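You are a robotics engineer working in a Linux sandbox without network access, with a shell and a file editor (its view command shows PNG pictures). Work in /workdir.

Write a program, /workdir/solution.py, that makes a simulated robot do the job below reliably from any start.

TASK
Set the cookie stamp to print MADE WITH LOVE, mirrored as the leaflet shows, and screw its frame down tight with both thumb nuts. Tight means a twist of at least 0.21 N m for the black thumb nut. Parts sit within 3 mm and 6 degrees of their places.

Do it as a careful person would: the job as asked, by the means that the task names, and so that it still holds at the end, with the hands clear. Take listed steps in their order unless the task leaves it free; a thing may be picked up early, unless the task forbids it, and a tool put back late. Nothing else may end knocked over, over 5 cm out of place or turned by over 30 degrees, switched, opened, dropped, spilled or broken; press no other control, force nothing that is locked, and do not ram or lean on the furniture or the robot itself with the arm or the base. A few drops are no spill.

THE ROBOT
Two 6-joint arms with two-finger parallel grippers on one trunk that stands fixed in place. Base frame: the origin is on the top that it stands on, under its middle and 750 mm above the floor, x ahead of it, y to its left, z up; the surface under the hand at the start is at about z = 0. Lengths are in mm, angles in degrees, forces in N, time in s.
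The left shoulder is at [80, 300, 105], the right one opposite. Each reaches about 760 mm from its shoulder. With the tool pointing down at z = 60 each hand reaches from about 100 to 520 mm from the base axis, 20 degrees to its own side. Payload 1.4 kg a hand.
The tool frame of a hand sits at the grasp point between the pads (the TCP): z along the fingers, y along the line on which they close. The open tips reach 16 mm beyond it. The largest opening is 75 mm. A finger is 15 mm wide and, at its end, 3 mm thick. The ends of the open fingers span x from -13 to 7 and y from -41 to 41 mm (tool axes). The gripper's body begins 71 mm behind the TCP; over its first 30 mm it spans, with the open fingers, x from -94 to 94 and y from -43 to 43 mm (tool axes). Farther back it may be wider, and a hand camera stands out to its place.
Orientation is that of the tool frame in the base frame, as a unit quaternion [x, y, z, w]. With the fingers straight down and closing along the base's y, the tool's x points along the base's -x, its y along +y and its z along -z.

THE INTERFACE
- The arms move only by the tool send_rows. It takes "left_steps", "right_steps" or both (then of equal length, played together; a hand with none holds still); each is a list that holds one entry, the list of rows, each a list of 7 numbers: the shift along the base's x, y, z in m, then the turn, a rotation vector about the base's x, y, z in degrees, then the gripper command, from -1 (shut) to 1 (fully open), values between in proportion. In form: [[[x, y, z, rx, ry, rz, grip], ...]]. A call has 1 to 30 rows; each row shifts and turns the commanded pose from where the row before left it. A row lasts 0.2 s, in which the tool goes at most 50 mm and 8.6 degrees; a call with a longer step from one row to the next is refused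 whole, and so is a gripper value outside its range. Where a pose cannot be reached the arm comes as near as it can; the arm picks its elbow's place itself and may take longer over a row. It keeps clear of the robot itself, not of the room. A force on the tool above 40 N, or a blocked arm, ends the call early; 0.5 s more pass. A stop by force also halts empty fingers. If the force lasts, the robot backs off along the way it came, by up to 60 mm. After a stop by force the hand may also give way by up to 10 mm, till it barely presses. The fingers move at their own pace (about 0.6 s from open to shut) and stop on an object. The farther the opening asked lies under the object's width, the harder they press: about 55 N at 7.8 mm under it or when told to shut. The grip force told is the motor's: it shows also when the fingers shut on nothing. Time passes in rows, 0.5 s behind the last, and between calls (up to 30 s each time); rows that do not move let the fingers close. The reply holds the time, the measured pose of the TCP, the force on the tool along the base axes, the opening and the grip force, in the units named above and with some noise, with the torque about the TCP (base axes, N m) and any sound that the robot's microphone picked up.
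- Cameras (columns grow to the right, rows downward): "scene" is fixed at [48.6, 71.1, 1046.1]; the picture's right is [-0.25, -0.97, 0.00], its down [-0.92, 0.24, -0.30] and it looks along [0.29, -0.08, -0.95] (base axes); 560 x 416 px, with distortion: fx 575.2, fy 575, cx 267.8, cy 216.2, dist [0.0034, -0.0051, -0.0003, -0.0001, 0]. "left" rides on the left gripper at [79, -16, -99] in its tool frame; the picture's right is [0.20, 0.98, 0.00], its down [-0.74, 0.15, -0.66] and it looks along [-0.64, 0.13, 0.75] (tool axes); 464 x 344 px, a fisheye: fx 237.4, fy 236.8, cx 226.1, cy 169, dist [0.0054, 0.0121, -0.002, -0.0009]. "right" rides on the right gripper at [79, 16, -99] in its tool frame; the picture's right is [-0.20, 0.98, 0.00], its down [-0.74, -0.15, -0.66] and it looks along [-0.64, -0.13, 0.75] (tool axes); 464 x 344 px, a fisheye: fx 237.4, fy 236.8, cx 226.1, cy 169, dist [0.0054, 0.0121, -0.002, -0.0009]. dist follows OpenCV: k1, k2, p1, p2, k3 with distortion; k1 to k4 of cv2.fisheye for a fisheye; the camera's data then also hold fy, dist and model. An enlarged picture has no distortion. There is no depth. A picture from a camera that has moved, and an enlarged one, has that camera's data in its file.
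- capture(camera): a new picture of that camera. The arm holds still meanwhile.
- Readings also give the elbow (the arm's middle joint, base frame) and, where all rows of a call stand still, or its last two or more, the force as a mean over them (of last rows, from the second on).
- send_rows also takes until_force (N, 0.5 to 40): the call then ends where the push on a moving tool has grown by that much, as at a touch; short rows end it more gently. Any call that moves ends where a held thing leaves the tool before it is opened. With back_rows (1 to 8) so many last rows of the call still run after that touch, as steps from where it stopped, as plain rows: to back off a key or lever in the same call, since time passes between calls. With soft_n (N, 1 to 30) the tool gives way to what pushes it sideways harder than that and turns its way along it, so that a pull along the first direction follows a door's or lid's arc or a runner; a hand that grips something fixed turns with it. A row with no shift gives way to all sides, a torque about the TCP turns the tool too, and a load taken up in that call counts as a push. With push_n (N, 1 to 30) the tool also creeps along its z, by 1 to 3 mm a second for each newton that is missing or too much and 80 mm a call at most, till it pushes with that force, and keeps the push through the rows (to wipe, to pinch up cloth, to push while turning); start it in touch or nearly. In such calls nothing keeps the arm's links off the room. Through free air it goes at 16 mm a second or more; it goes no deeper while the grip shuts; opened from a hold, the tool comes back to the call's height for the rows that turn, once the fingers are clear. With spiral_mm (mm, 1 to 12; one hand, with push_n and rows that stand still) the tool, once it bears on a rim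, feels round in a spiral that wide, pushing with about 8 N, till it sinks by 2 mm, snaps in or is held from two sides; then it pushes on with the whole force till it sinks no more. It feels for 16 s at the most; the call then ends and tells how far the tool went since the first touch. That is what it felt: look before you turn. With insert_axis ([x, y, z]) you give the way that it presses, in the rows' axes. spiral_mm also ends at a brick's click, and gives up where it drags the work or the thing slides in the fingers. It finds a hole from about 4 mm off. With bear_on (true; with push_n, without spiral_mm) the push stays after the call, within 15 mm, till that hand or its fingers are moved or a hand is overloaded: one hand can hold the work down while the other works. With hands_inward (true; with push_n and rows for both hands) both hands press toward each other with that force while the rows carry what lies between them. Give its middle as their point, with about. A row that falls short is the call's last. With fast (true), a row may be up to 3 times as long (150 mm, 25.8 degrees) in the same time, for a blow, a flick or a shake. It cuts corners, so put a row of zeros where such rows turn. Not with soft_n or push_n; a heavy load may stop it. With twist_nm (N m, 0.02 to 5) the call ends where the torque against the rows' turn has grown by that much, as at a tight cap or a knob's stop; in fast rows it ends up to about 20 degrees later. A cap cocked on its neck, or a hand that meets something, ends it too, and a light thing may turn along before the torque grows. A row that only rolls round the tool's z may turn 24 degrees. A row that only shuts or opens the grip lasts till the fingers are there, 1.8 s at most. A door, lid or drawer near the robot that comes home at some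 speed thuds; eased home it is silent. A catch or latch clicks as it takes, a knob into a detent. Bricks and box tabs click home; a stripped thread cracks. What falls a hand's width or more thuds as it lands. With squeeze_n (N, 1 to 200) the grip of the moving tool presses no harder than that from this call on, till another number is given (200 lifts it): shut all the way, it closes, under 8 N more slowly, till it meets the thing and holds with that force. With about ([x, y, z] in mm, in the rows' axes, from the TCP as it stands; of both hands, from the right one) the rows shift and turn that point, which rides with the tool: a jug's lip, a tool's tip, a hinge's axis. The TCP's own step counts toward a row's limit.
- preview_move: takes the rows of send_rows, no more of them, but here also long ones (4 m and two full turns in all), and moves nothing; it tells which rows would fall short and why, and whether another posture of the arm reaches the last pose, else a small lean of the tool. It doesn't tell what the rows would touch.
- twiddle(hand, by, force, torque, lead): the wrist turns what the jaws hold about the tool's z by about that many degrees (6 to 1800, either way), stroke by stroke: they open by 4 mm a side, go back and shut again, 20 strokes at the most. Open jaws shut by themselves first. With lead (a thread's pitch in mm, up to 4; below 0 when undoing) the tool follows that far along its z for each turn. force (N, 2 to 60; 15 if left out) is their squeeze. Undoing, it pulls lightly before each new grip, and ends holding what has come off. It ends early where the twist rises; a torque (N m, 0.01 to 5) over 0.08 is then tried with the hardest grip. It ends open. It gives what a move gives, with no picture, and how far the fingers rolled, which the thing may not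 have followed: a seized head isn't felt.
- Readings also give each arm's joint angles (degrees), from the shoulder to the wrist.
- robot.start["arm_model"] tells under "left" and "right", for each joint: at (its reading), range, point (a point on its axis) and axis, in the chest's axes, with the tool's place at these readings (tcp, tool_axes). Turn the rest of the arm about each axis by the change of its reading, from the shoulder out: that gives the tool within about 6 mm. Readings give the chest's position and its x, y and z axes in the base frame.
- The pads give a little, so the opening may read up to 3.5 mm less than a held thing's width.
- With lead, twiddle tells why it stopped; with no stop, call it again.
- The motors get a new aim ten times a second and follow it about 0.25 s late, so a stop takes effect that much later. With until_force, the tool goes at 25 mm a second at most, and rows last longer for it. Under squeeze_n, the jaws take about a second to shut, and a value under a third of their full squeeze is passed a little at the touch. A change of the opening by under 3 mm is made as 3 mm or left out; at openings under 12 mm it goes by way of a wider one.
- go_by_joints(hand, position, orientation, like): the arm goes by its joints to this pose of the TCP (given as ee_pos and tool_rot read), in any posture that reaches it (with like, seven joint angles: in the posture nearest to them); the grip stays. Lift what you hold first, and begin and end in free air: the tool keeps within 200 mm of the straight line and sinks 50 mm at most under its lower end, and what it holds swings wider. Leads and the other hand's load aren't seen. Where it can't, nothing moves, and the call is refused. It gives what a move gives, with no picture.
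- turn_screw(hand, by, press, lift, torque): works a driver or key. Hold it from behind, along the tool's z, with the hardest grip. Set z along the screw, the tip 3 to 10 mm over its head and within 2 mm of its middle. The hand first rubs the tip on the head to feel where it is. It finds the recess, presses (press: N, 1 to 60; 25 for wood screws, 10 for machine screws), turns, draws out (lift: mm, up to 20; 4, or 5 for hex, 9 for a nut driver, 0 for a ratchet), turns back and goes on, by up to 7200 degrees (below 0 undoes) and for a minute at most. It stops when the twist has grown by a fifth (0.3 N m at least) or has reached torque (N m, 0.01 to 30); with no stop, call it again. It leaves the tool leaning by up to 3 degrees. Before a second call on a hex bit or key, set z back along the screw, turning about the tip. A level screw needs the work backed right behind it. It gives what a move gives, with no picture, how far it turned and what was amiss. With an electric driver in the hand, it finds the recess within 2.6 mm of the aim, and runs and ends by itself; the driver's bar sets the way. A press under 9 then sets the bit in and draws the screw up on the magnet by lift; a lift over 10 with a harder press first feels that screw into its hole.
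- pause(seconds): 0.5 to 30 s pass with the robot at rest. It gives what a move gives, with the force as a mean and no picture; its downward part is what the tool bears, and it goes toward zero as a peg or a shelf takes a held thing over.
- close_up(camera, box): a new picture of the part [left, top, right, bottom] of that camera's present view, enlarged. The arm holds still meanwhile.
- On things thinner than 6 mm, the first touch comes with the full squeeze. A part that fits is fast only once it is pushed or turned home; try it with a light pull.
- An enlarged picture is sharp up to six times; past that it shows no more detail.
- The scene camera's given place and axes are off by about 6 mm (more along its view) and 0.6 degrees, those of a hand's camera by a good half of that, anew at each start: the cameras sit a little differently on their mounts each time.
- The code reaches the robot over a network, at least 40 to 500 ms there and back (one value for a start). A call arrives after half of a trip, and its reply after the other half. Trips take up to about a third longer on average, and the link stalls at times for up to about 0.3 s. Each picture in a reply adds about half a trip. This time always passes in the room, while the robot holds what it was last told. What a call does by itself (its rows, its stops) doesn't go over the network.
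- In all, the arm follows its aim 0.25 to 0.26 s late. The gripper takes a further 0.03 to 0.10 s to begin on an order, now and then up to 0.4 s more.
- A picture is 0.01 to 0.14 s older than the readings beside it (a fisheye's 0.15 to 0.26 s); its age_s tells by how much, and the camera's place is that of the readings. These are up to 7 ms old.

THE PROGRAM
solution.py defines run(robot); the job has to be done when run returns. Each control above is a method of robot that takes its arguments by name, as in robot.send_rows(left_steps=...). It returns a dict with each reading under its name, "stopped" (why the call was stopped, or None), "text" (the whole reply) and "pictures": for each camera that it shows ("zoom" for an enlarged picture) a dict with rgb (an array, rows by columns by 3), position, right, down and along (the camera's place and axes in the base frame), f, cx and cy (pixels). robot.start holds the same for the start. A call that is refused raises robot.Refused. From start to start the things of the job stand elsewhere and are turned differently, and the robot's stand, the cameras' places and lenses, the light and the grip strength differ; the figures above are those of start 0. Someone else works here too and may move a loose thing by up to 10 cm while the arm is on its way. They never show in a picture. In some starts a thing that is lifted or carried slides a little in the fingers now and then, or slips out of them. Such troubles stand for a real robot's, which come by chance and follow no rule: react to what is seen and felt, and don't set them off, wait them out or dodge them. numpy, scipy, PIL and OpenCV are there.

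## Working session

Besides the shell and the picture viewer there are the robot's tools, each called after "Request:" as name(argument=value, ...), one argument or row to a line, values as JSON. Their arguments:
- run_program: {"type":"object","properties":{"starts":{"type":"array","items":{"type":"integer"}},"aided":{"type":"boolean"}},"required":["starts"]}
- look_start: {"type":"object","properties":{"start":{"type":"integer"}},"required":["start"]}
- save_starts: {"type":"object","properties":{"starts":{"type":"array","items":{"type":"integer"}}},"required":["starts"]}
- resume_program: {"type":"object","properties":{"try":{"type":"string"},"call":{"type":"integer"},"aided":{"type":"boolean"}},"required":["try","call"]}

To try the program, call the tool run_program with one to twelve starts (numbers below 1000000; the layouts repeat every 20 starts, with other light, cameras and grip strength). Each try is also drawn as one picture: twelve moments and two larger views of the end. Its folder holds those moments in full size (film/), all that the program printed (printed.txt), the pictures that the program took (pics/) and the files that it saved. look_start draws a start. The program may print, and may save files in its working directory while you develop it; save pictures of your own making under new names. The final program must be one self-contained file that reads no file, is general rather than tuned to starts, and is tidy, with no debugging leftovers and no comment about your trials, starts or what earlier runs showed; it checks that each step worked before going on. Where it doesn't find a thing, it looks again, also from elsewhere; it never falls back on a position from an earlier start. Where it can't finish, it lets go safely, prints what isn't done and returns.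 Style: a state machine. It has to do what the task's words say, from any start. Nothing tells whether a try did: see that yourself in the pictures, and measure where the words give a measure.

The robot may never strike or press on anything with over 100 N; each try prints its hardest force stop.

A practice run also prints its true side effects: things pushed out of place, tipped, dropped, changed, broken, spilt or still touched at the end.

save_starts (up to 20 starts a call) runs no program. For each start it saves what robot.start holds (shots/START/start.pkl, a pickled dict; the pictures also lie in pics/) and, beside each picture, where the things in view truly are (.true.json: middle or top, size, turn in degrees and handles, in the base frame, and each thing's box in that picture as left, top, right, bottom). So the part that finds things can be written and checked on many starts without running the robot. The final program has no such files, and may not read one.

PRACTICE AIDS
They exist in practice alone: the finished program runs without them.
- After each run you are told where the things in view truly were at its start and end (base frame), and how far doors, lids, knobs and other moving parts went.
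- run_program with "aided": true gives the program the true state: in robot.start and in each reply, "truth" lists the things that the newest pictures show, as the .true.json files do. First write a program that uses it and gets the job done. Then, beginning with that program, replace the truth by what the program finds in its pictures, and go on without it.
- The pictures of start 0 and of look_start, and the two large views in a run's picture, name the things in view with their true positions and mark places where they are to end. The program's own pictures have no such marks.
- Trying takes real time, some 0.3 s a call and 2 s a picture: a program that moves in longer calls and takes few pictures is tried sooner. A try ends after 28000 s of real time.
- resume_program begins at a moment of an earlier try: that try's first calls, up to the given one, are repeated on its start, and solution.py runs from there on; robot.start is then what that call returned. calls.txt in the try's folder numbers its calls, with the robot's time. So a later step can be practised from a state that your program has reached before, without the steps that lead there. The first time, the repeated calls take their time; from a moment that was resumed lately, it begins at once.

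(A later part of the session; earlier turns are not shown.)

```bash
cd /workdir; cat src/40_kinematics.py src/45_room.py src/50_arm.py src/60_calibration.py
```

```text
# ----------------------------------------------------------------------------------------------
# Arm kinematics
# ----------------------------------------------------------------------------------------------


class Chain:
    """One arm as six angles: swing, shoulder, elbow, wrist pitch, wrist side lean and roll."""

    def __init__(self, start, side):
        model = start["arm_model"][side]
        chest = pose(np.array(start["chest axes"]).T, start["chest position"])
        used = [i for i, axis in enumerate(model["axis"]) if any(axis)]
        points = apply(chest, np.array(model["point"])[used])
        axes = np.array(model["axis"])[used] @ chest[:3, :3].T
        tool_axes = Rotation.from_matrix(np.array(model["tool_axes"]).T).as_matrix()
        self.start_tool = chest @ pose(tool_axes, model["tcp"])
        centre = points[5] + axes[5] * ((points[4] - points[5]) @ axes[5])
        self.foot = points[0][:2]
        self.shoulder = (norm(points[1][:2] - self.foot), points[1][2])
        self.links = (norm(points[2] - points[1]), norm(points[3] - points[2]), norm(centre - points[3]))
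        self.wrist = apply(inv(self.start_tool), centre)
        here = self.inverse(self.start_tool)
        ahead, left, up = heading(here[0]), heading(here[0] + 90), np.array([0, 0, 1])
        signs = np.sign(np.sum(axes * [up, left, left, left, ahead, -self.start_tool[:3, 2]], axis=1))
        travel = np.array(model["range"])[used] - np.array(model["at"])[used, None]
        self.low, self.high = np.sort(here[:, None] + signs[:, None] * travel, axis=1).T

    def forward(self, q):
        pitches = np.radians(np.cumsum(q[1:4]))
        out = self.shoulder[0] + np.cos(pitches) @ self.links
        height = self.shoulder[1] - np.sin(pitches) @ self.links
        hand = turn(0, sum(q[1:4]) - 90, 0) @ turn(q[4], 0, 0) @ spin(q[5]) @ DOWN
        return shift(*self.foot, 0) @ spin(q[0]) @ shift(out, 0, height) @ hand @ shift(*-self.wrist)

    def inverse(self, tool):
        """The angles that give this tool pose, or None if it lies too far away."""
        centre = apply(tool, self.wrist)
        dx, dy = centre[:2] - self.foot
        swing = math.atan2(dy, dx)
        c, s = math.cos(swing), math.sin(swing)
        local = np.array([[c, s, 0], [-s, c, 0], [0, 0, 1]]) @ tool[:3, :3]
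        pitch = math.atan2(-local[2, 2], local[0, 2])
        side = math.asin(max(-1.0, min(1.0, local[1, 2])))
        ahead = np.array([math.sin(pitch), 0, math.cos(pitch)])
        roll = math.atan2(-ahead @ local[:, 1], -ahead @ local[:, 0])
        upper, fore, hand = self.links
        out = math.hypot(dx, dy) - self.shoulder[0] - hand * math.cos(pitch)
        down = self.shoulder[1] - centre[2] - hand * math.sin(pitch)
        bend = (out * out + down * down - upper * upper - fore * fore) / (2 * upper * fore)
        if abs(bend) >= 1:
            return None
        elbow = math.acos(bend)
        shoulder = math.atan2(down, out) - math.atan2(fore * math.sin(elbow), upper + fore * bend)
        return np.degrees([swing, shoulder, elbow, pitch - shoulder - elbow, side, roll])

    def margin(self, q):
        """Degrees left to the nearest joint limit."""
        return min((q - self.low).min(), (self.high - q).min())


# ----------------------------------------------------------------------------------------------
# Keeping clear of things
# ----------------------------------------------------------------------------------------------


class Obstacles:
    """The table and some boxes, each given as a pose and its corner points in that pose's axes."""

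    def __init__(self, solids):
        middles = [place @ shift(*(points.min(axis=0) + points.max(axis=0)) / 2) for place, points in solids]
        self.places = np.array(middles).reshape(-1, 4, 4)
        self.halves = np.array([np.ptp(points, axis=0) / 2 for _, points in solids]).reshape(-1, 3)

    def clearance(self, points):
        """Least distance from the points to a box; below 0 where one is inside."""
        middle = points.mean(axis=0)
        near = (norm(self.places[:, :3, 3] - middle, axis=1) - norm(self.halves, axis=1)
                < norm(points - middle, axis=1).max() + 30)
        if not near.any():
            return 30.0
        places = self.places[near]
        beyond = np.abs((points[None] - places[:, None, :3, 3]) @ places[:, :3, :3]) - self.halves[near, None]
        return min(30.0, (norm(np.maximum(beyond, 0), axis=2) + np.minimum(beyond.max(axis=2), 0)).min())


def wires(corners, spacing):
    """Points along all the lines between the corners that lie on their hull."""
    pairs = {tuple(sorted(pair)) for face in ConvexHull(corners, qhull_options="QJ").simplices
             for pair in zip(face, np.roll(face, 1))}
    points = np.vstack([np.linspace(corners[a], corners[b], int(norm(corners[a] - corners[b]) / spacing) + 2)
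                        for a, b in pairs])
    return points[np.unique(np.round(points / spacing * 2), axis=0, return_index=True)[1]]


HAND_BODY = [prism(rectangle(54, 45, -40, 0), -101, -66), prism(rectangle(36, 36, -44, 0), -215, -101),
             prism(rectangle(15, 32, 86, 0), -122, -83)]


@cache
def hand_points(gap):
    """Points on the fingers, and points on the rest of the hand, in the tool's axes."""
    pieces = Fingers(gap).pieces
    fingers = [wires(piece, spacing) for piece, spacing in zip(pieces, (4, 4, 10, 10))]
    return np.vstack(fingers), np.vstack([wires(piece, 22) for piece in pieces[4:] + HAND_BODY])

# ----------------------------------------------------------------------------------------------
# Moving an arm and looking with its camera
# ----------------------------------------------------------------------------------------------


class Mishap(Exception):
    """A step did not work out. The state that took it looks again and decides how to go on."""


class Replan(Mishap):
    """All is well, but a closer look has shown that the plan won't do."""


class Twisted(Mishap):
    """A turning move ended at the torque that was asked for."""


def camera_pose(picture):
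    axes = Rotation.from_matrix(np.array([picture["right"], picture["down"], picture["along"]], float).T)
    return pose(axes.as_matrix(), picture["position"])


class Arm:
    """Poses are true ones, as the calibration has them; angles are as the motors read them."""

    STICTION = np.array([0.38, 1.2, 0.9, 0.76, 0.72, 0.66])  # how far the aim can stray from a joint at rest
    DRAG = np.array([0.3, 1.05, 0.85, 0.72, 0.68, 0.63])  # how far a joint trails its aim after a slide
    SLIDE = 0.8
    BACKLASH = np.array([0.12, 0.0, 0.0, 0.0, 0.12, 0.12])
    OPEN = 75
    TRAVEL_HEIGHT = 68.0  # of the lowest point of hand and load

    def __init__(self, robot, side):
        self.robot, self.side = robot, side
        self.chain = Chain(robot.start, side)
        self.lens = robot.start["pictures"][side]
        self.read_mount = inv(self.chain.start_tool) @ camera_pose(self.lens)
        self.mount = self.read_mount.copy()
        self.offsets, self.tool_offset = np.zeros(6), np.eye(4)
        self.angles = self.chain.inverse(self.chain.start_tool)
        self.told, self.doubt = self.chain.start_tool, 1.0  # the commanded pose, and how unsure it is
        self.play = np.zeros(6)
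        self.opening = self.gap = self.OPEN
        self.load = np.zeros((0, 3))
        self.reply = robot.start

    # Where the arm is and where it can go

    @property
    def tool(self):
        return self.tool_at(self.angles + self.play)

    @property
    def aim(self):
        angles = self.chain.inverse(self.told)
        return self.angles if angles is None else angles

    def tool_at(self, angles):
        return self.chain.forward(angles + self.offsets) @ self.tool_offset

    def angles_for(self, tool, spare=0.0):
        """The angles for a pose, or None unless they keep so many degrees to spare."""
        angles = self.chain.inverse(tool @ inv(self.tool_offset))
        if angles is None or self.chain.margin(angles - self.offsets) < spare + 1.0:
            return None
        return angles - self.offsets

    def leaning_out(self, tool):
        """The angles for a pose, with the tool leaning outward as far as the wrist needs it."""
        axis = heading(bearing(tool[:2, 3] - self.chain.foot) - 90)
        for lean in np.arange(0, 60, 0.5):
            angles = self.angles_for(pose((turn(*axis * lean) @ tool)[:3, :3], tool[:3, 3]))
            if angles is not None:
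                return angles
        raise Mishap(f"the {self.side} arm does not reach that far")

    def outline(self):
        return np.vstack([*hand_points(round(self.gap)), self.load])

    # Calls to the robot

    def call(self, control, **arguments):
        self.reply = reply = getattr(self.robot, control)(**arguments)
        self.gap = reply[f"{self.side}_finger_gap"]
        read = pose(Rotation.from_quat(reply[f"{self.side}_tool_rot"]).as_matrix(), reply[f"{self.side}_ee_pos"])
        angles = self.chain.inverse(read)
        self.play = np.clip(self.play + self.angles - angles, -self.BACKLASH, self.BACKLASH)
        self.angles = angles
        if reply["stopped"] or "out of reach" in reply["text"] or "push_n" in arguments:
            self.told, self.doubt = read, 30.0
        return reply

    def send(self, aims, **options):
        """Sends the rows that lead the motors' aim through these angles."""
        grip = float(np.clip(2 * self.opening / self.OPEN - 1, -1, 1))
        track = [self.aim]
        for aim in aims:
            aim = np.clip(aim, self.chain.low + 0.2, self.chain.high - 0.2)
            step = difference(self.chain.forward(track[-1]), self.chain.forward(aim))
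            count = math.ceil(max(norm(step[:3]) / 46, norm(step[3:]) / 8.2, 1))
            track.extend(np.linspace(track[-1], aim, count + 1)[1:])
        for first in range(1, len(track), 30):
            rows = [[*self.row_to(self.chain.forward(aim)), grip] for aim in track[first:first + 30]]
            reply = self.call("send_rows", **{f"{self.side}_steps": [rows]}, **options)
            if reply["stopped"]:
                kind = Twisted if "torque grew" in reply["stopped"] else Mishap
                raise kind(f"the {self.side} arm {reply['stopped'].split(';')[0]}")

    def row_to(self, wanted):
        """Moves the commanded pose on by a row, with just the digits that the robot keeps."""
        step = np.round((wanted[:3, 3] - self.told[:3, 3]) / 1000, 4)
        roll = np.round(rotation_vector(wanted @ inv(self.told)), 2)
        self.told = pose((turn(*roll) @ self.told)[:3, :3], self.told[:3, 3] + 1000 * step)
        return step.tolist() + roll.tolist()

    def leading(self, path):
        """Aims that lead the joints through these angles, ahead of them by their friction."""
        aims, lag, turned_at = [], np.clip(self.aim - self.angles, -self.DRAG, self.DRAG), self.angles
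        for angles in path:
            moving = np.abs(angles - turned_at) > 0.1
            lag = np.where(moving, np.sign(angles - turned_at) * self.DRAG, lag)
            turned_at = np.where(moving, angles, turned_at)
            if not aims:
                aims.append(self.angles + lag)
            aims.append(angles + lag)
        return aims

    def follow(self, path, rest=2, **options):
        aims = self.leading(path)
        self.send(aims + aims[-1:] * rest, **options)

    def grip(self, opening, squeeze=200):
        self.opening = opening
        self.send([self.aim] * 3, squeeze_n=squeeze)

    # Short moves

    def steps(self, start, goal, step):
        """Angles from start to goal, so many mm of the tool's way apart."""
        way = difference(self.tool_at(start), self.tool_at(goal))
        return list(np.linspace(start, goal, math.ceil(max(norm(way[:3]) / step, norm(way[3:]) / 6, 1)) + 1)[1:])

    def above(self, angles, rise):
        return self.leaning_out(raised(self.tool_at(angles), rise))

    def swung(self, angles, point, height):
        """The angles with only the shoulder turned, till a point of the tool is at that height."""
        angles = angles.copy()
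        for _ in range(3):
            x, y, z = apply(self.tool_at(angles), point)
            angles[1] += math.degrees((z - height) / (norm([x, y] - self.chain.foot) - self.chain.shoulder[0]))
        return angles

    def lift(self, rise):
        self.follow(self.steps(self.angles, self.above(self.angles, rise), 7))

    def ease(self):
        """Takes the aim back to where the joints are, so that they press no more."""
        self.send([self.angles])

    def touch_down(self, point, height):
        """Swings a point of the tool down toward that height, and tells the height that it got to."""
        self.follow(self.steps(self.angles, self.swung(self.angles, point, height), 2.5))
        reached = apply(self.tool, point)[2]
        self.ease()
        return reached

    def settle(self, goal, rise):
        """Comes down to these angles from so many mm above them.

        The joints stick and slip in small moves, but end alike after a longer slide. So those that
        the way down hardly turns first back off and come again. What is still missing afterward
        tells where the aim really lies, and the next try is the better for it.
        """
        top = self.above(goal, rise)
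        sliding = np.abs(goal - top) > self.SLIDE
        outward = np.where(np.abs(goal - self.chain.high) < 45, 1, -1)
        sense = np.where(sliding, np.sign(goal - top), outward)
        goal, push = goal + sense * self.BACKLASH, sense * self.DRAG
        top = np.where(sliding, top, goal)
        ready = top + push * np.where(sliding, 0.6, 1)
        backed = np.where(sliding, ready, top - push - sense * self.SLIDE)
        self.send(self.leading(self.steps(self.angles, top, 10)) + [backed, backed, (backed + 3 * ready) / 4, ready, ready]
                  + [angles + push for angles in self.steps(top, goal, 6)] + [goal + push, goal + push, goal])
        miss = norm(difference(self.tool_at(goal), self.tool_at(self.angles))[:3])
        trust = self.doubt / (self.doubt + 1)
        plausible = min(1.0, 2.5 * math.sqrt(self.doubt + 1) / (miss + 0.01))
        self.told, self.doubt = self.chain.forward(goal + trust * plausible * (self.angles - goal)), trust + 0.5

    # Long moves

    def way_up(self, angles, outline):
        """Angles that take the hand from these straight up to the travelling height."""
        way, tool = [angles], self.tool_at(angles)
        while apply(self.tool_at(way[-1]), outline)[:, 2].min() < self.TRAVEL_HEIGHT:
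            way.append(self.leaning_out(shift(0, 0, 12 * len(way)) @ tool))
        return way

    def way_across(self, stations, outline):
        """Angles through the stations, with the shoulder lifted where the hand would sink."""
        way = []
        for a, b in zip(stations, stations[1:]):
            span = np.abs(b - a)
            count = math.ceil(max(span[:3].max() / (3.5 if len(self.load) else 5), span[3:].max() / 7.5, 1))
            for angles in np.linspace(a, b, count + 1)[1:]:
                for _ in range(3):
                    points = apply(self.tool_at(angles), outline)
                    lowest = points[points[:, 2].argmin()]
                    missing = max(0.0, self.TRAVEL_HEIGHT - lowest[2])
                    angles[1] -= math.degrees(missing / norm(lowest[:2] - self.chain.foot))
                way.append(angles)
        return way

    def travel(self, goal, tall):
        """Goes up, across and down to these angles, keeping clear of the tall obstacles."""
        outline = self.outline()
        up, down = self.way_up(self.angles, outline), self.way_up(goal, outline)[::-1]
        drawn_in = [np.r_[angles[0], -85, 85, 80, 0, angles[5]] for angles in (up[-1], down[0])]
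        ends = min(tall.clearance(apply(self.tool_at(angles), outline)) for angles in (up[-1], down[0]))
        for detour in ([], [np.mean(drawn_in, axis=0)], drawn_in):
            across = self.way_across([up[-1], *detour, down[0]], outline)
            if min(tall.clearance(apply(self.tool_at(angles), outline)) for angles in across) > min(15, ends - 2):
                break
        self.follow(up[1:] + across + down[1:], rest=3)
        self.doubt = max(self.doubt, 3.0)

    # Pictures

    def view_of(self, picture):
        tool = self.tool
        blockers = [apply(tool, piece) for piece in Fingers(self.gap).pieces + [prism(rectangle(58, 62, -36, 0), -90, -58)]]
        return View(picture, tool @ self.mount, blockers)

    def look(self, points=None):
        """A picture of all that the camera sees, or an enlarged one of these points."""
        if points is None:
            picture = self.robot.capture(camera=self.side)["pictures"][self.side]
        else:
            whole = View(self.lens, self.tool @ self.mount)
            pixels = np.clip(whole.project(points), 0, whole.size)
            half = np.maximum(np.ptp(pixels, axis=0) / 2, 36)
            middle = np.clip((pixels.min(axis=0) + pixels.max(axis=0)) / 2, half, whole.size - half)
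            box = [int(x) for x in np.r_[middle - half, middle + half]]
            picture = self.robot.close_up(camera=self.side, box=box)["pictures"]["zoom"]
        return self.view_of(picture)

    def viewpoints(self, point, distances, tall, slant=15):
        """Angles at which the camera sees a point from such distances, by slant off the tool's z."""
        eye, outline = self.mount[:3, 3], self.outline()
        outward = bearing(point[:2] - self.chain.foot)
        for distance in distances:
            target = eye * [1, 0, 1] + turn(0, -slant, 0)[:3, 2] * distance
            for azimuth in range(-105, 106, 35):
                for lean in (0, 12, 24, 36, 48):
                    axes = turn(*heading(outward - 90) * lean) @ spin(outward + azimuth) @ DOWN
                    tool = shift(*point) @ axes @ shift(*-target)
                    angles = self.angles_for(tool, 2)
                    if angles is not None:
                        points = apply(tool, outline)
                        if points[:, 2].min() > self.TRAVEL_HEIGHT - 10 and tall.clearance(points) > 25:
                            yield angles

# ----------------------------------------------------------------------------------------------
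# Calibration: the fingertips tell where the camera sits, the block what the joints are off by
# ----------------------------------------------------------------------------------------------

FINGERTIPS = np.array([[7, y, z] for y in (-48, 48) for z in (-8, 26)])


def find_mount(arm, views):
    """Fits the fingers to pictures whose cameras are given in the tool's axes."""
    guesses = [shift(0, y, z) for y in (0, -5, 5) for z in (-3, -10, 4)]
    best = best_fit(views, Fingers(arm.gap), guesses, [10] * 3 + [0.01] * 3, (6, 4, 2, 1, 0.5, 0.5), prior=np.eye(4))
    if best.support > 0.7:
        arm.mount = inv(best.pose) @ arm.read_mount
    return best.support > 0.7


def solve_offsets(sightings, mounts, block):
    """Corrects the arms so that all their sightings agree on one level block, and returns its pose.

    A sighting is an arm, its angles and the block's pose in the axes of its camera.
    """
    spread = np.r_[[2.5] * 6, [0.35] * 3, [1.5] * 3]
    tip = shift(7, 0, Fingers.TIP)

    def adopt(values):
        for (arm, mount), own in zip(mounts.items(), values[3:].reshape(-1, 12)):
            arm.offsets, arm.tool_offset = own[:6], shift(*own[9:])
            arm.mount = tip @ turn(*own[6:9]) @ inv(tip) @ mount
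        return shift(*values[:2], Block.HEIGHT) @ spin(values[2])

    def misfit(values):
        place = adopt(values)
        errors = [difference(place, arm.tool_at(angles) @ arm.mount @ seen) / [0.5, 0.5, 0.5, 0.15, 0.15, 0.15]
                  for arm, angles, seen in sightings]
        return np.r_[np.ravel(errors), (values[3:].reshape(-1, 12) / spread).ravel()]

    start = np.r_[block[:2, 3], yaw_of(block), np.zeros(12 * len(mounts))]
    rough = least_squares(misfit, start, max_nfev=6).x
    return adopt(least_squares(misfit, rough, loss="soft_l1", f_scale=2.0, max_nfev=8).x)


def spread_out(choices, count):
    """So many of these angles, as unlike each other as can be, in the order of their roll."""
    weighted = np.array(choices) * [2, 1, 1, 1, 1.5, 0.6]
    chosen = [int(np.argmin([abs(sum(angles[1:4]) - 90) + 0.1 * abs(angles[5]) for angles in choices]))]
    while len(chosen) < min(count, len(choices)):
        chosen.append(int(norm(weighted[:, None] - weighted[chosen], axis=2).min(axis=1).argmax()))
    return sorted((choices[i] for i in chosen), key=lambda angles: angles[5])
```

```bash
cd /workdir; cat src/65_finding.py src/70_cell.py src/75_planning.py
```

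```text
# ----------------------------------------------------------------------------------------------
# Finding things in pictures
# ----------------------------------------------------------------------------------------------

BLOCK, FRAME, NUT, LEAFLET = Block(), Frame(), Nut(), Leaflet()
TILES = {letter: Tile(letter) for letter in [None, *Tile.STROKES]}
COARSE, FINE = (5, 3.5, 2, 1.2, 0.7, 0.5), (2, 1.2, 0.7, 0.5)


@dataclass(eq=False)
class Thing:
    shape: object
    pose: np.ndarray

    @property
    def hulls(self):
        return [apply(self.pose, solid) for solid in self.shape.solids]

    @property
    def points(self):
        return np.vstack(self.hulls)

    @property
    def middle(self):
        return (self.points.min(axis=0) + self.points.max(axis=0)) / 2

    def surroundings(self, margin):
        return self.middle + prism(rectangle(1, 1), -1, 1) * (np.ptp(self.points, axis=0) / 2 + margin)


def resting(shape, axes, point):
    """The pose with these axes in which a shape stands on that point."""
    thing = Thing(shape, pose(axes[:3, :3]))
    return pose(axes[:3, :3], np.asarray(point) - [*thing.middle[:2], thing.points[:, 2].min()])


def patches(view, mask, areas, block):
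    """Points on the table or the block, in those patches of a mask that no known thing explains."""
    mask = cv2.morphologyEx((mask & ~view.blocked(4.0)).astype(np.uint8), cv2.MORPH_OPEN, np.ones((3, 3), np.uint8))
    _, _, stats, middles = cv2.connectedComponentsWithStats(mask)
    for size, middle in zip(stats[1:, cv2.CC_STAT_AREA], middles[1:]):
        point = view.on_level(middle, Block.HEIGHT + 12)
        if np.any(np.abs(apply(inv(block), point)[:2]) > Block.OUTLINE[2]):
            point = view.on_level(middle, 14)
        steep = view.eye[2] - point[2] > 0.45 * norm(view.eye - point)
        if steep and 100 < point[0] < 640 and abs(point[1]) < 620 and areas[0] < size / view.scale(point) ** 2 < areas[1]:
            yield point


def pink_patches(view, block, least=70):
    mask = cv2.morphologyEx((view.share(PINK) > 0.2).astype(np.uint8), cv2.MORPH_CLOSE, np.ones((3, 3), np.uint8))
    return patches(view, mask > 0, (least, 4000), block)


def black_patches(view, block):
    brightness = view.rgb.max(axis=2)
    pockets = [apply(block, prism(pocket, 0)) for pocket in Block.FIGURE[:-1]]
    return patches(view.masked(pockets), brightness < 0.5 * np.median(brightness[~view.blocked()]), (200, 2500), block)


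def find_flat(views, shape, figure, centre, half, depth=0.0):
    """Fits a level shape whose figure lies at the height of centre, so far above its origin."""
    guesses = [shift(0, 0, -depth) @ guess for guess in search_flat(views, figure, np.array(centre, float), half)]
    return best_fit(views, shape, guesses, [15, 15, 1, 0.3, 0.3, 5], (8, 5, 3, 2))


def find_leaflet(views):
    """The leaflet is the large sheet that is whiter than what lies around its outline."""
    axes = turn(0, Leaflet.LEAN, 0)
    places = np.array([[x, y, 0] for x in range(420, 620, 4) for y in range(-250, 201, 10)], float)

    def border(grow):
        half = Leaflet.HALF_WIDTH + grow
        return apply(axes, [[0, y, -grow] for y in range(-200, 201, 16)]
                     + [[0, y, z] for y in (-half, half) for z in range(15, 200, 20)])

    score = 0
    for view in views:
        whiteness, clear = np.log(view.rgb.min(axis=2) + 20), (~view.blocked(2.0)).astype(np.float32)
        inner, outer = (view.project(places[:, None] + border(grow)) for grow in (-6, 6))
        seen = view.contains(inner) * view.contains(outer) * view.sample(clear, inner) * view.sample(clear, outer)
        score = score + (seen * np.clip(view.sample(whiteness, inner) - view.sample(whiteness, outer), -0.2, 0.2)).sum(axis=1)
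    return fit_shape(views, LEAFLET, shift(*places[score.argmax()]) @ axes, [8, 10, 0.5, 0.3, 1, 2], (8, 5, 3))


def tile_guesses(view, point):
    """For each way to rest, the poses near a point in which a tile covers the most pink."""
    step, half, radius = 0.8, 44, 28
    pink, known = view.from_above(np.clip((view.share(PINK) - 0.08) / 0.25, 0, 1), point, half, step)
    votes = (2 * cv2.morphologyEx(pink, cv2.MORPH_CLOSE, np.ones((7, 7), np.uint8)) - 1) * known
    ray = (point - view.eye) / (point - view.eye)[2]
    for rest, period in ((0, 180), (1, 360), (3, 360), (5, 180)):
        found = []
        for yaw in range(0, period, 15):
            place = resting(TILES[None], spin(yaw) @ Tile.RESTS[rest], point - [0, 0, 12])
            stencil = np.zeros((2 * radius + 1, 2 * radius + 1), np.float32)
            for solid in (Tile.FOOT, Tile.HEAD):
                offsets = apply(place, solid) - point
                corners = np.round((offsets - ray * offsets[:, 2:])[:, :2] / step + radius).astype(np.int32)
                cv2.fillConvexPoly(stencil, cv2.convexHull(corners), 1)
            stencil = 1.5 * stencil - 0.5 * cv2.dilate(stencil, np.ones((5, 5), np.uint8))
            _, score, _, corner = cv2.minMaxLoc(cv2.matchTemplate(votes, stencil, cv2.TM_CCORR))
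            found.append((score, shift(*(np.array(corner) + radius) * step - half, 0) @ place))
        yield [place for _, place in sorted(found, key=lambda item: -item[0])[:period // 60]]


def read_letter(view, place):
    """The upright tile whose letter matches the picture, or None if none does so clearly."""
    zone = (paint(view, [(Tile.FACE, 1)], place)[0] > 0) & ~view.blocked()
    if zone.sum() < 150:
        return None
    shades = np.array([0, 0, 0, 0, 0, 0.45, 1], np.float32)
    matches = []
    for letter in Tile.STROKES:
        for yaw in range(0, TILES[letter].SYMMETRY, 180):
            tile = Thing(TILES[letter], place @ spin(yaw))
            labels = paint(view, tile.shape.parts(apply(inv(tile.pose), view.eye)), tile.pose)[0]
            drawn, seen = (image[zone & (labels > 0)] for image in (cv2.GaussianBlur(shades[labels], (0, 0), 1.2), view.rgb[..., 1]))
            matches.append((np.mean((drawn - drawn.mean()) * seen) / (drawn.std() * seen.std() + 1e-6), tile))
    (second, _), (first, tile) = sorted(matches, key=lambda item: item[0])[-2:]
    return tile if first > 0.8 and first - second > 0.04 else None


def find_upright_tile(view, point):
    fit = best_fit([view], TILES[None], next(tile_guesses(view, point)), [6, 6, 4, 1.5, 1.5, 12], COARSE, 0.9)
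    tile = read_letter(view, fit.pose) if fit.support > 0.6 else None
    if tile:
        tile.pose = fit_shape([view], tile.shape, tile.pose, [3, 3, 3, 1.5, 1.5, 5], FINE).pose
    return tile


def agreed_pose(views, shape, guesses, sigma):
    """The fit that holds up best in all the pictures, though their cameras be a little off."""
    best = Fit(np.eye(4), 0.0, 0)
    for guess in guesses:
        joint = fit_shape(views, shape, fit_shape(views[:1], shape, guess, sigma, COARSE).pose, sigma, COARSE[:4], guess)
        support = np.mean([fit_shape([view], shape, joint.pose, [2, 2, 1, 1, 1, 1], FINE).support for view in views])
        best = max(best, Fit(joint.pose, support, joint.count), key=lambda fit: fit.support)
    return best


def nut_guesses(point):
    """A nut lies flat or upside down, leans on an edge or stands on its rim."""
    flat = [spin(yaw) @ turn(flip, 0, 0) for flip in (0, 180) for yaw in (0, 20, 40)]
    leaning = [spin(azimuth) @ turn(0, 40, 0) for azimuth in range(0, 360, 45)]
    standing = [spin(azimuth) @ turn(0, 90, 0) @ spin(30) for azimuth in range(0, 360, 45)]
    return [shift(*point) @ axes @ shift(0, 0, 6) for axes in flat + leaning + standing]


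# ----------------------------------------------------------------------------------------------
# The workplace: both arms, and what is known of the things on the table
# ----------------------------------------------------------------------------------------------


class Workplace:
    TABLE = (np.eye(4), prism(rectangle(900, 900), -50, 0))
    TRUNK = (np.eye(4), prism(rectangle(45, 45), 0, 900))
    NEAREST_LEAFLET = (shift(470, 0, 0) @ turn(0, Leaflet.LEAN, 0), prism(rectangle(40, 900, 40, 0), 0, Leaflet.LENGTH))

    def __init__(self, robot):
        self.left, self.right = self.arms = [Arm(robot, side) for side in ("left", "right")]
        self.arm = None  # the one at work; the other is parked
        self.things = []
        self.doubted = []  # points at which an unknown thing seemed to lie
        self.body = [(shift(*arm.chain.foot, 0), prism(rectangle(45, 45), 0, 190)) for arm in self.arms] + [self.TRUNK]
        self.carried = self.held = self.grasp = None  # the thing in the hand, its pose there, and the grasp

    def every(self, kind):
        return [thing for thing in self.things if thing.shape is kind or type(thing.shape) is kind]

    def one(self, kind):
        return next(iter(self.every(kind)), None)

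    @property
    def block(self):
        return self.one(BLOCK)

    def on_block(self, thing):
        x, y, z = apply(inv(self.block.pose), thing.middle)
        return thing not in (self.block, self.carried) and abs(x) < 110 and abs(y) < 62.5 and z > -5

    def take(self, thing, grasp, held):
        self.carried, self.grasp, self.held = thing, grasp, held
        self.arm.load = apply(held, np.vstack(thing.shape.solids)) if thing else np.zeros((0, 3))

    def forget(self, thing):
        self.things = [other for other in self.things if other is not thing]

    def move_block(self, place):
        change = place @ inv(self.block.pose)
        for thing in [self.block, *filter(self.on_block, self.things)]:
            thing.pose = change @ thing.pose

    def obstacles(self, *apart_from):
        return Obstacles([self.TABLE, *self.body] + [(thing.pose, solid) for thing in self.things
                                                     if thing not in apart_from for solid in thing.shape.solids])

    @property
    def tall(self):
        leaflet = self.one(LEAFLET)
        return Obstacles([(leaflet.pose, Leaflet.solids[0]) if leaflet else self.NEAREST_LEAFLET, *self.body])

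    # Going places

    def park(self, arm):
        arm.travel(np.array([20 if arm is self.left else -20, -90, 80, 85, 0, 0.0]), self.tall)

    def use(self, arm):
        if arm is not self.arm:
            self.park(self.right if arm is self.left else self.left)
            self.arm = arm
        return arm

    def nearer_arm(self, point):
        if self.carried:
            return self.arm
        return min(self.arms, key=lambda arm: norm(point[:2] - arm.chain.foot) - 60 * (arm is self.arm))

    def visit(self, point, distances, slants=(15,), unlike=()):
        """Brings a camera to see a point: from above, or from as far as can be from some views."""
        arm = self.use(self.nearer_arm(point))

        def merit(angles):
            eye = (arm.tool_at(angles) @ arm.mount)[:3, 3]
            sight = (eye - point) / norm(eye - point)
            novelty = min((norm(sight - (view.eye - point) / norm(view.eye - point)) for view in unlike), default=0)
            return sight[2] + novelty - norm(eye - point) / 600 - np.abs(angles - arm.angles).max() / 1500

        choices = [angles for slant in slants for angles in arm.viewpoints(point, distances, self.tall, slant)]
        if not choices:
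            raise Mishap(f"no camera gets a view of {np.round(point)}")
        arm.travel(max(choices, key=merit), self.tall)

    # Looking

    def look(self, points=None):
        if self.carried:
            self.carried.pose = self.arm.tool @ self.held
        return self.arm.look(points)

    def unexplained(self, view):
        """The view with all known parts masked."""
        return view.masked([hull for thing in self.things if not isinstance(thing.shape, (Slab, Leaflet, Block))
                            for hull in thing.hulls])

    def screened(self, view, points, *apart_from):
        """The view with the known things masked that may stand between the camera and some points."""
        hulls, level = [], (points[:, 2].min() + points[:, 2].max()) / 2
        for thing in (thing for thing in self.things if thing not in apart_from):
            local = apply(inv(thing.pose), np.vstack([points, view.eye]))
            for solid, hull in zip(thing.shape.solids, thing.hulls):
                beside = np.maximum(local.min(axis=0) - solid.max(axis=0), solid.min(axis=0) - local.max(axis=0))
                if beside.max() < -3.5 and hull[:, 2].max() > level + 2:
                    hulls.append(hull)
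        return view.masked(hulls)

    def look_at(self, thing, margin):
        """An enlarged picture of a thing, and its shape as far as the block lets it show."""
        if thing is self.carried:
            thing.pose = self.arm.tool @ self.held
        sunk = isinstance(thing.shape, Tile) and self.on_block(thing)
        shape = Tile(thing.shape.letter, sunk=True) if sunk else thing.shape
        view = self.look(thing.surroundings(margin))
        return self.screened(view, Thing(shape, thing.pose).points, thing), shape

    def measure(self, thing, stray=4.0):
        """Fits a thing that lies about where it is thought to be. Tells whether it was seen there."""
        view, shape = self.look_at(thing, 6 + 3 * stray)
        guesses = [shift(x, y, 0) @ thing.pose
                   for x, y in [(0, 0), *circle(1.2 * stray, corners=6), *circle(2.6 * stray, corners=12)]]
        fit = best_fit([view], shape, guesses, [2 * stray, 2 * stray, 2.5, 2.5, 2.5, 8], COARSE, 0.75)
        if fit.support < 0.5 or fit.count < 25:
            return False
        thing.pose = fit.pose
        return True

    def measure_neighbours(self, thing, before):
        """Brings the tiles around a thing that was just measured into line with it."""
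        step = thing.pose[:3, 3] - before[:3, 3]
        for other in self.every(Tile):
            if other is not thing and not self.on_block(other) and apart(other.pose, thing.pose) < 75:
                other.pose = shift(*step) @ other.pose
                if apart(other.pose, thing.pose) < 42:
                    self.measure(other, 2.0)

    def measure_block(self):
        """Fits the block to a picture of it, which takes out what the arm is off by in this posture."""
        block = self.block
        view = self.look(apply(block.pose, prism(Block.OUTLINE, -10, 0)))
        view = self.screened(view, block.points, block)
        level = shift(*block.pose[:2, 3], Block.HEIGHT) @ spin(yaw_of(block.pose))
        fit = best_fit([view], BLOCK, [block.pose, level], [4, 4, 2, 0.5, 0.5, 2], COARSE, 0.8, prior=level)
        if fit.support < 0.6:
            raise Mishap("the block is not where it was")
        self.move_block(fit.pose)

    def measure_held(self, afresh=False):
        """Fits the thing in the hand; the pads keep it from turning or shifting across them."""
        thing, tool = self.carried, self.arm.tool
        view, shape = self.look_at(thing, 10)
        fit = fit_shape([view], shape, tool @ self.held, [0.3] * 3 + [0.5] * 3, FINE)
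        if afresh or fit.support < 0.72:
            slides = [np.eye(4), shift(0, 0, 4), shift(4, 0, 0), shift(-4, 0, 0), turn(0, 15, 0), turn(0, -15, 0)]
            free = best_fit([view], shape, [tool @ slide @ self.held for slide in slides], [3, 1, 2, 1.5, 6, 1.5],
                            COARSE[1:], 0.7, axes=tool[:3, :3])
            fit = free if afresh or free.support > fit.support + 0.08 else fit
        if fit.support < 0.45:
            raise Mishap(f"the {thing.shape.name} is not seen in the fingers")
        self.take(thing, self.grasp, inv(tool) @ fit.pose)
        thing.pose = fit.pose

    def check_room(self, point, radius):
        """Makes sure that no tile has come to lie unnoticed where the hand is about to go down."""
        view = self.unexplained(self.look(point + prism(rectangle(radius + 15, radius + 15), 0)))
        for patch in pink_patches(view, self.block.pose, 220):
            if norm((patch - point)[:2]) < radius and all(norm(patch - other) > 15 for other in self.doubted):
                self.doubted.append(patch)
                raise Mishap("something lies where the table was free")


# ----------------------------------------------------------------------------------------------
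# Choosing how to take a thing: straight to its place, or by way of a free spot on the table
# ----------------------------------------------------------------------------------------------

NEVER = math.inf
JAW_ROOM = 4.5  # mm on each side of a thing as the open fingers come down


def opening_for(grasp):
    return max(13, round(grasp.width + 2 * JAW_ROOM))


def release_lean(axes, held):
    """The turn by which a held thing still leans when it is let go so as to tip into these axes.

    The hand can't tilt far above the table. None where the thing would not tip the right way.
    """
    tool = axes @ inv(held)
    tilt = math.degrees(math.atan2(tool[2, 0], -tool[2, 2]))
    lean = np.clip(tilt, -42, 36) - tilt
    return tool[:3, 1] * lean if abs(tool[2, 1]) < 0.25 and abs(lean) < 27 else None


class Planner:
    """Weighs the ways to bring a thing to one of some target poses. Costs are lower where it is easier."""

    def __init__(self, place, thing, targets):
        self.place, self.thing, self.targets = place, thing, targets
        self.start, self.obstacles = thing.pose, place.obstacles(thing)
        self.grasps = thing.shape.grasps
        self.insertion, self.onward, self.righting = map(cache, (self.insertion, self.onward, self.righting))

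    def hand_cost(self, arm, tool, grasp, least_room=1.2):
        if tool[2, 2] > -0.7 or abs(tool[2, 1]) > 0.45:
            return NEVER
        angles = arm.angles_for(tool, least_room - 0.5)
        if angles is None:
            return NEVER
        fingers, body = hand_points(opening_for(grasp))
        room = min(self.obstacles.clearance(apply(tool, fingers)), self.obstacles.clearance(apply(tool, body)) - 8)
        if room > least_room:
            room = min(room, self.obstacles.clearance(apply(tool, hand_points(round(grasp.width))[0])))
        if room <= least_room:
            return NEVER
        stretched = max(0.0, 12 - arm.chain.margin(angles)) + 2 * max(0.0, 38 - angles[2])
        return 30 / room + 0.5 * stretched + 0.2 * lean_of(tool @ DOWN) + 30 * abs(tool[2, 1])

    def insertion_at(self, arm, grasp, held):
        """Cost and target for setting the thing into its place when it is held like this."""
        choices = [(self.hand_cost(arm, target @ inv(held), grasp), target) for target in self.targets if grasp.exact]
        return min(choices, key=lambda choice: choice[0], default=(NEVER, None))

    def insertion(self, arm, grasp):
        return self.insertion_at(arm, grasp, inv(grasp.tool))[0]

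    def direct(self, start):
        """Cost, arm and grasp for taking the thing from that pose straight to its place."""
        choices = [(self.insertion(arm, grasp) + self.hand_cost(arm, start @ grasp.tool, grasp), arm, grasp)
                   for arm in self.place.arms for grasp in self.grasps if self.insertion(arm, grasp) < NEVER]
        return min(choices, key=lambda choice: choice[0], default=(NEVER, None, None))

    @cached_property
    def spots(self):
        """Some free spots on the table that both arms reach."""
        radius = np.ptp(np.vstack(self.thing.shape.solids), axis=0).max() / 2
        ring = np.vstack([prism(circle(share * radius + 18 * share), 3) for share in (0.3, 1)])
        others = Obstacles([(thing.pose, solid) for thing in self.place.things if thing is not self.thing
                            for solid in thing.shape.solids])
        grid = sorted((np.array([x, y, 0.0]) for x in range(165, 330, 25) for y in range(-260, 261, 40)),
                      key=lambda spot: norm(spot[:2] - (200, 0)))
        return list(itertools.islice((spot for spot in grid if others.clearance(spot + ring) > 8), 4))

    def lying(self, rest, spot, yaw):
        return resting(self.thing.shape, spin(yaw) @ self.thing.shape.RESTS[rest], self.spots[spot])

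    def righting(self, rest):
        """The grasps with which the thing can be turned from this way of lying toward upright."""
        rests = self.thing.shape.RESTS
        return [grasp for grasp in self.grasps for axes in rests
                if axes[2, 2] > rests[rest][2, 2] + 0.5 and release_lean(axes, inv(grasp.tool)) is not None]

    def onward(self, rest, spot, yaw):
        """What it will cost to go on once the thing is put down like this."""
        start = self.lying(rest, spot, yaw)
        if rest == 0:
            return min(self.direct(start)[0], 200) if self.targets else 0
        picks = [self.hand_cost(arm, start @ grasp.tool, grasp) for arm in self.place.arms for grasp in self.righting(rest)]
        return 300 * round(1 - start[2, 2]) + min([200, *picks])

    def put_down(self, arm, grasp, held):
        """Cost, tool pose and the thing's pose afterward, for the best way to put it on a free spot."""
        best = (NEVER, None, None)
        for rest, axes in enumerate(self.thing.shape.RESTS):
            lean = release_lean(axes, held)
            if lean is None or best[0] < 300:
                continue
            for spot, yaw in itertools.product(range(len(self.spots)), range(0, 360, 30)):
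                tool = resting(self.thing.shape, spin(yaw) @ turn(*lean) @ axes, self.spots[spot]) @ inv(held)
                cost = self.hand_cost(arm, tool, grasp) + norm(lean) + spot
                if cost < best[0] and cost + self.onward(rest, spot, yaw) < best[0]:
                    best = (cost + self.onward(rest, spot, yaw), tool, self.lying(rest, spot, yaw))
        return best

    def pick(self):
        """Cost, arm and grasp to begin with."""
        best = self.direct(self.start)
        if best[0] > 45:
            picks = sorted(((self.hand_cost(arm, self.start @ grasp.tool, grasp), arm, grasp)
                            for arm in self.place.arms for grasp in self.grasps), key=lambda choice: choice[0])
            for cost, arm, grasp in picks:
                if cost + 40 < best[0]:
                    total = cost + 20 + self.put_down(arm, grasp, inv(grasp.tool))[0]
                    best = min(best, (total, arm, grasp), key=lambda choice: choice[0])
        return best
```

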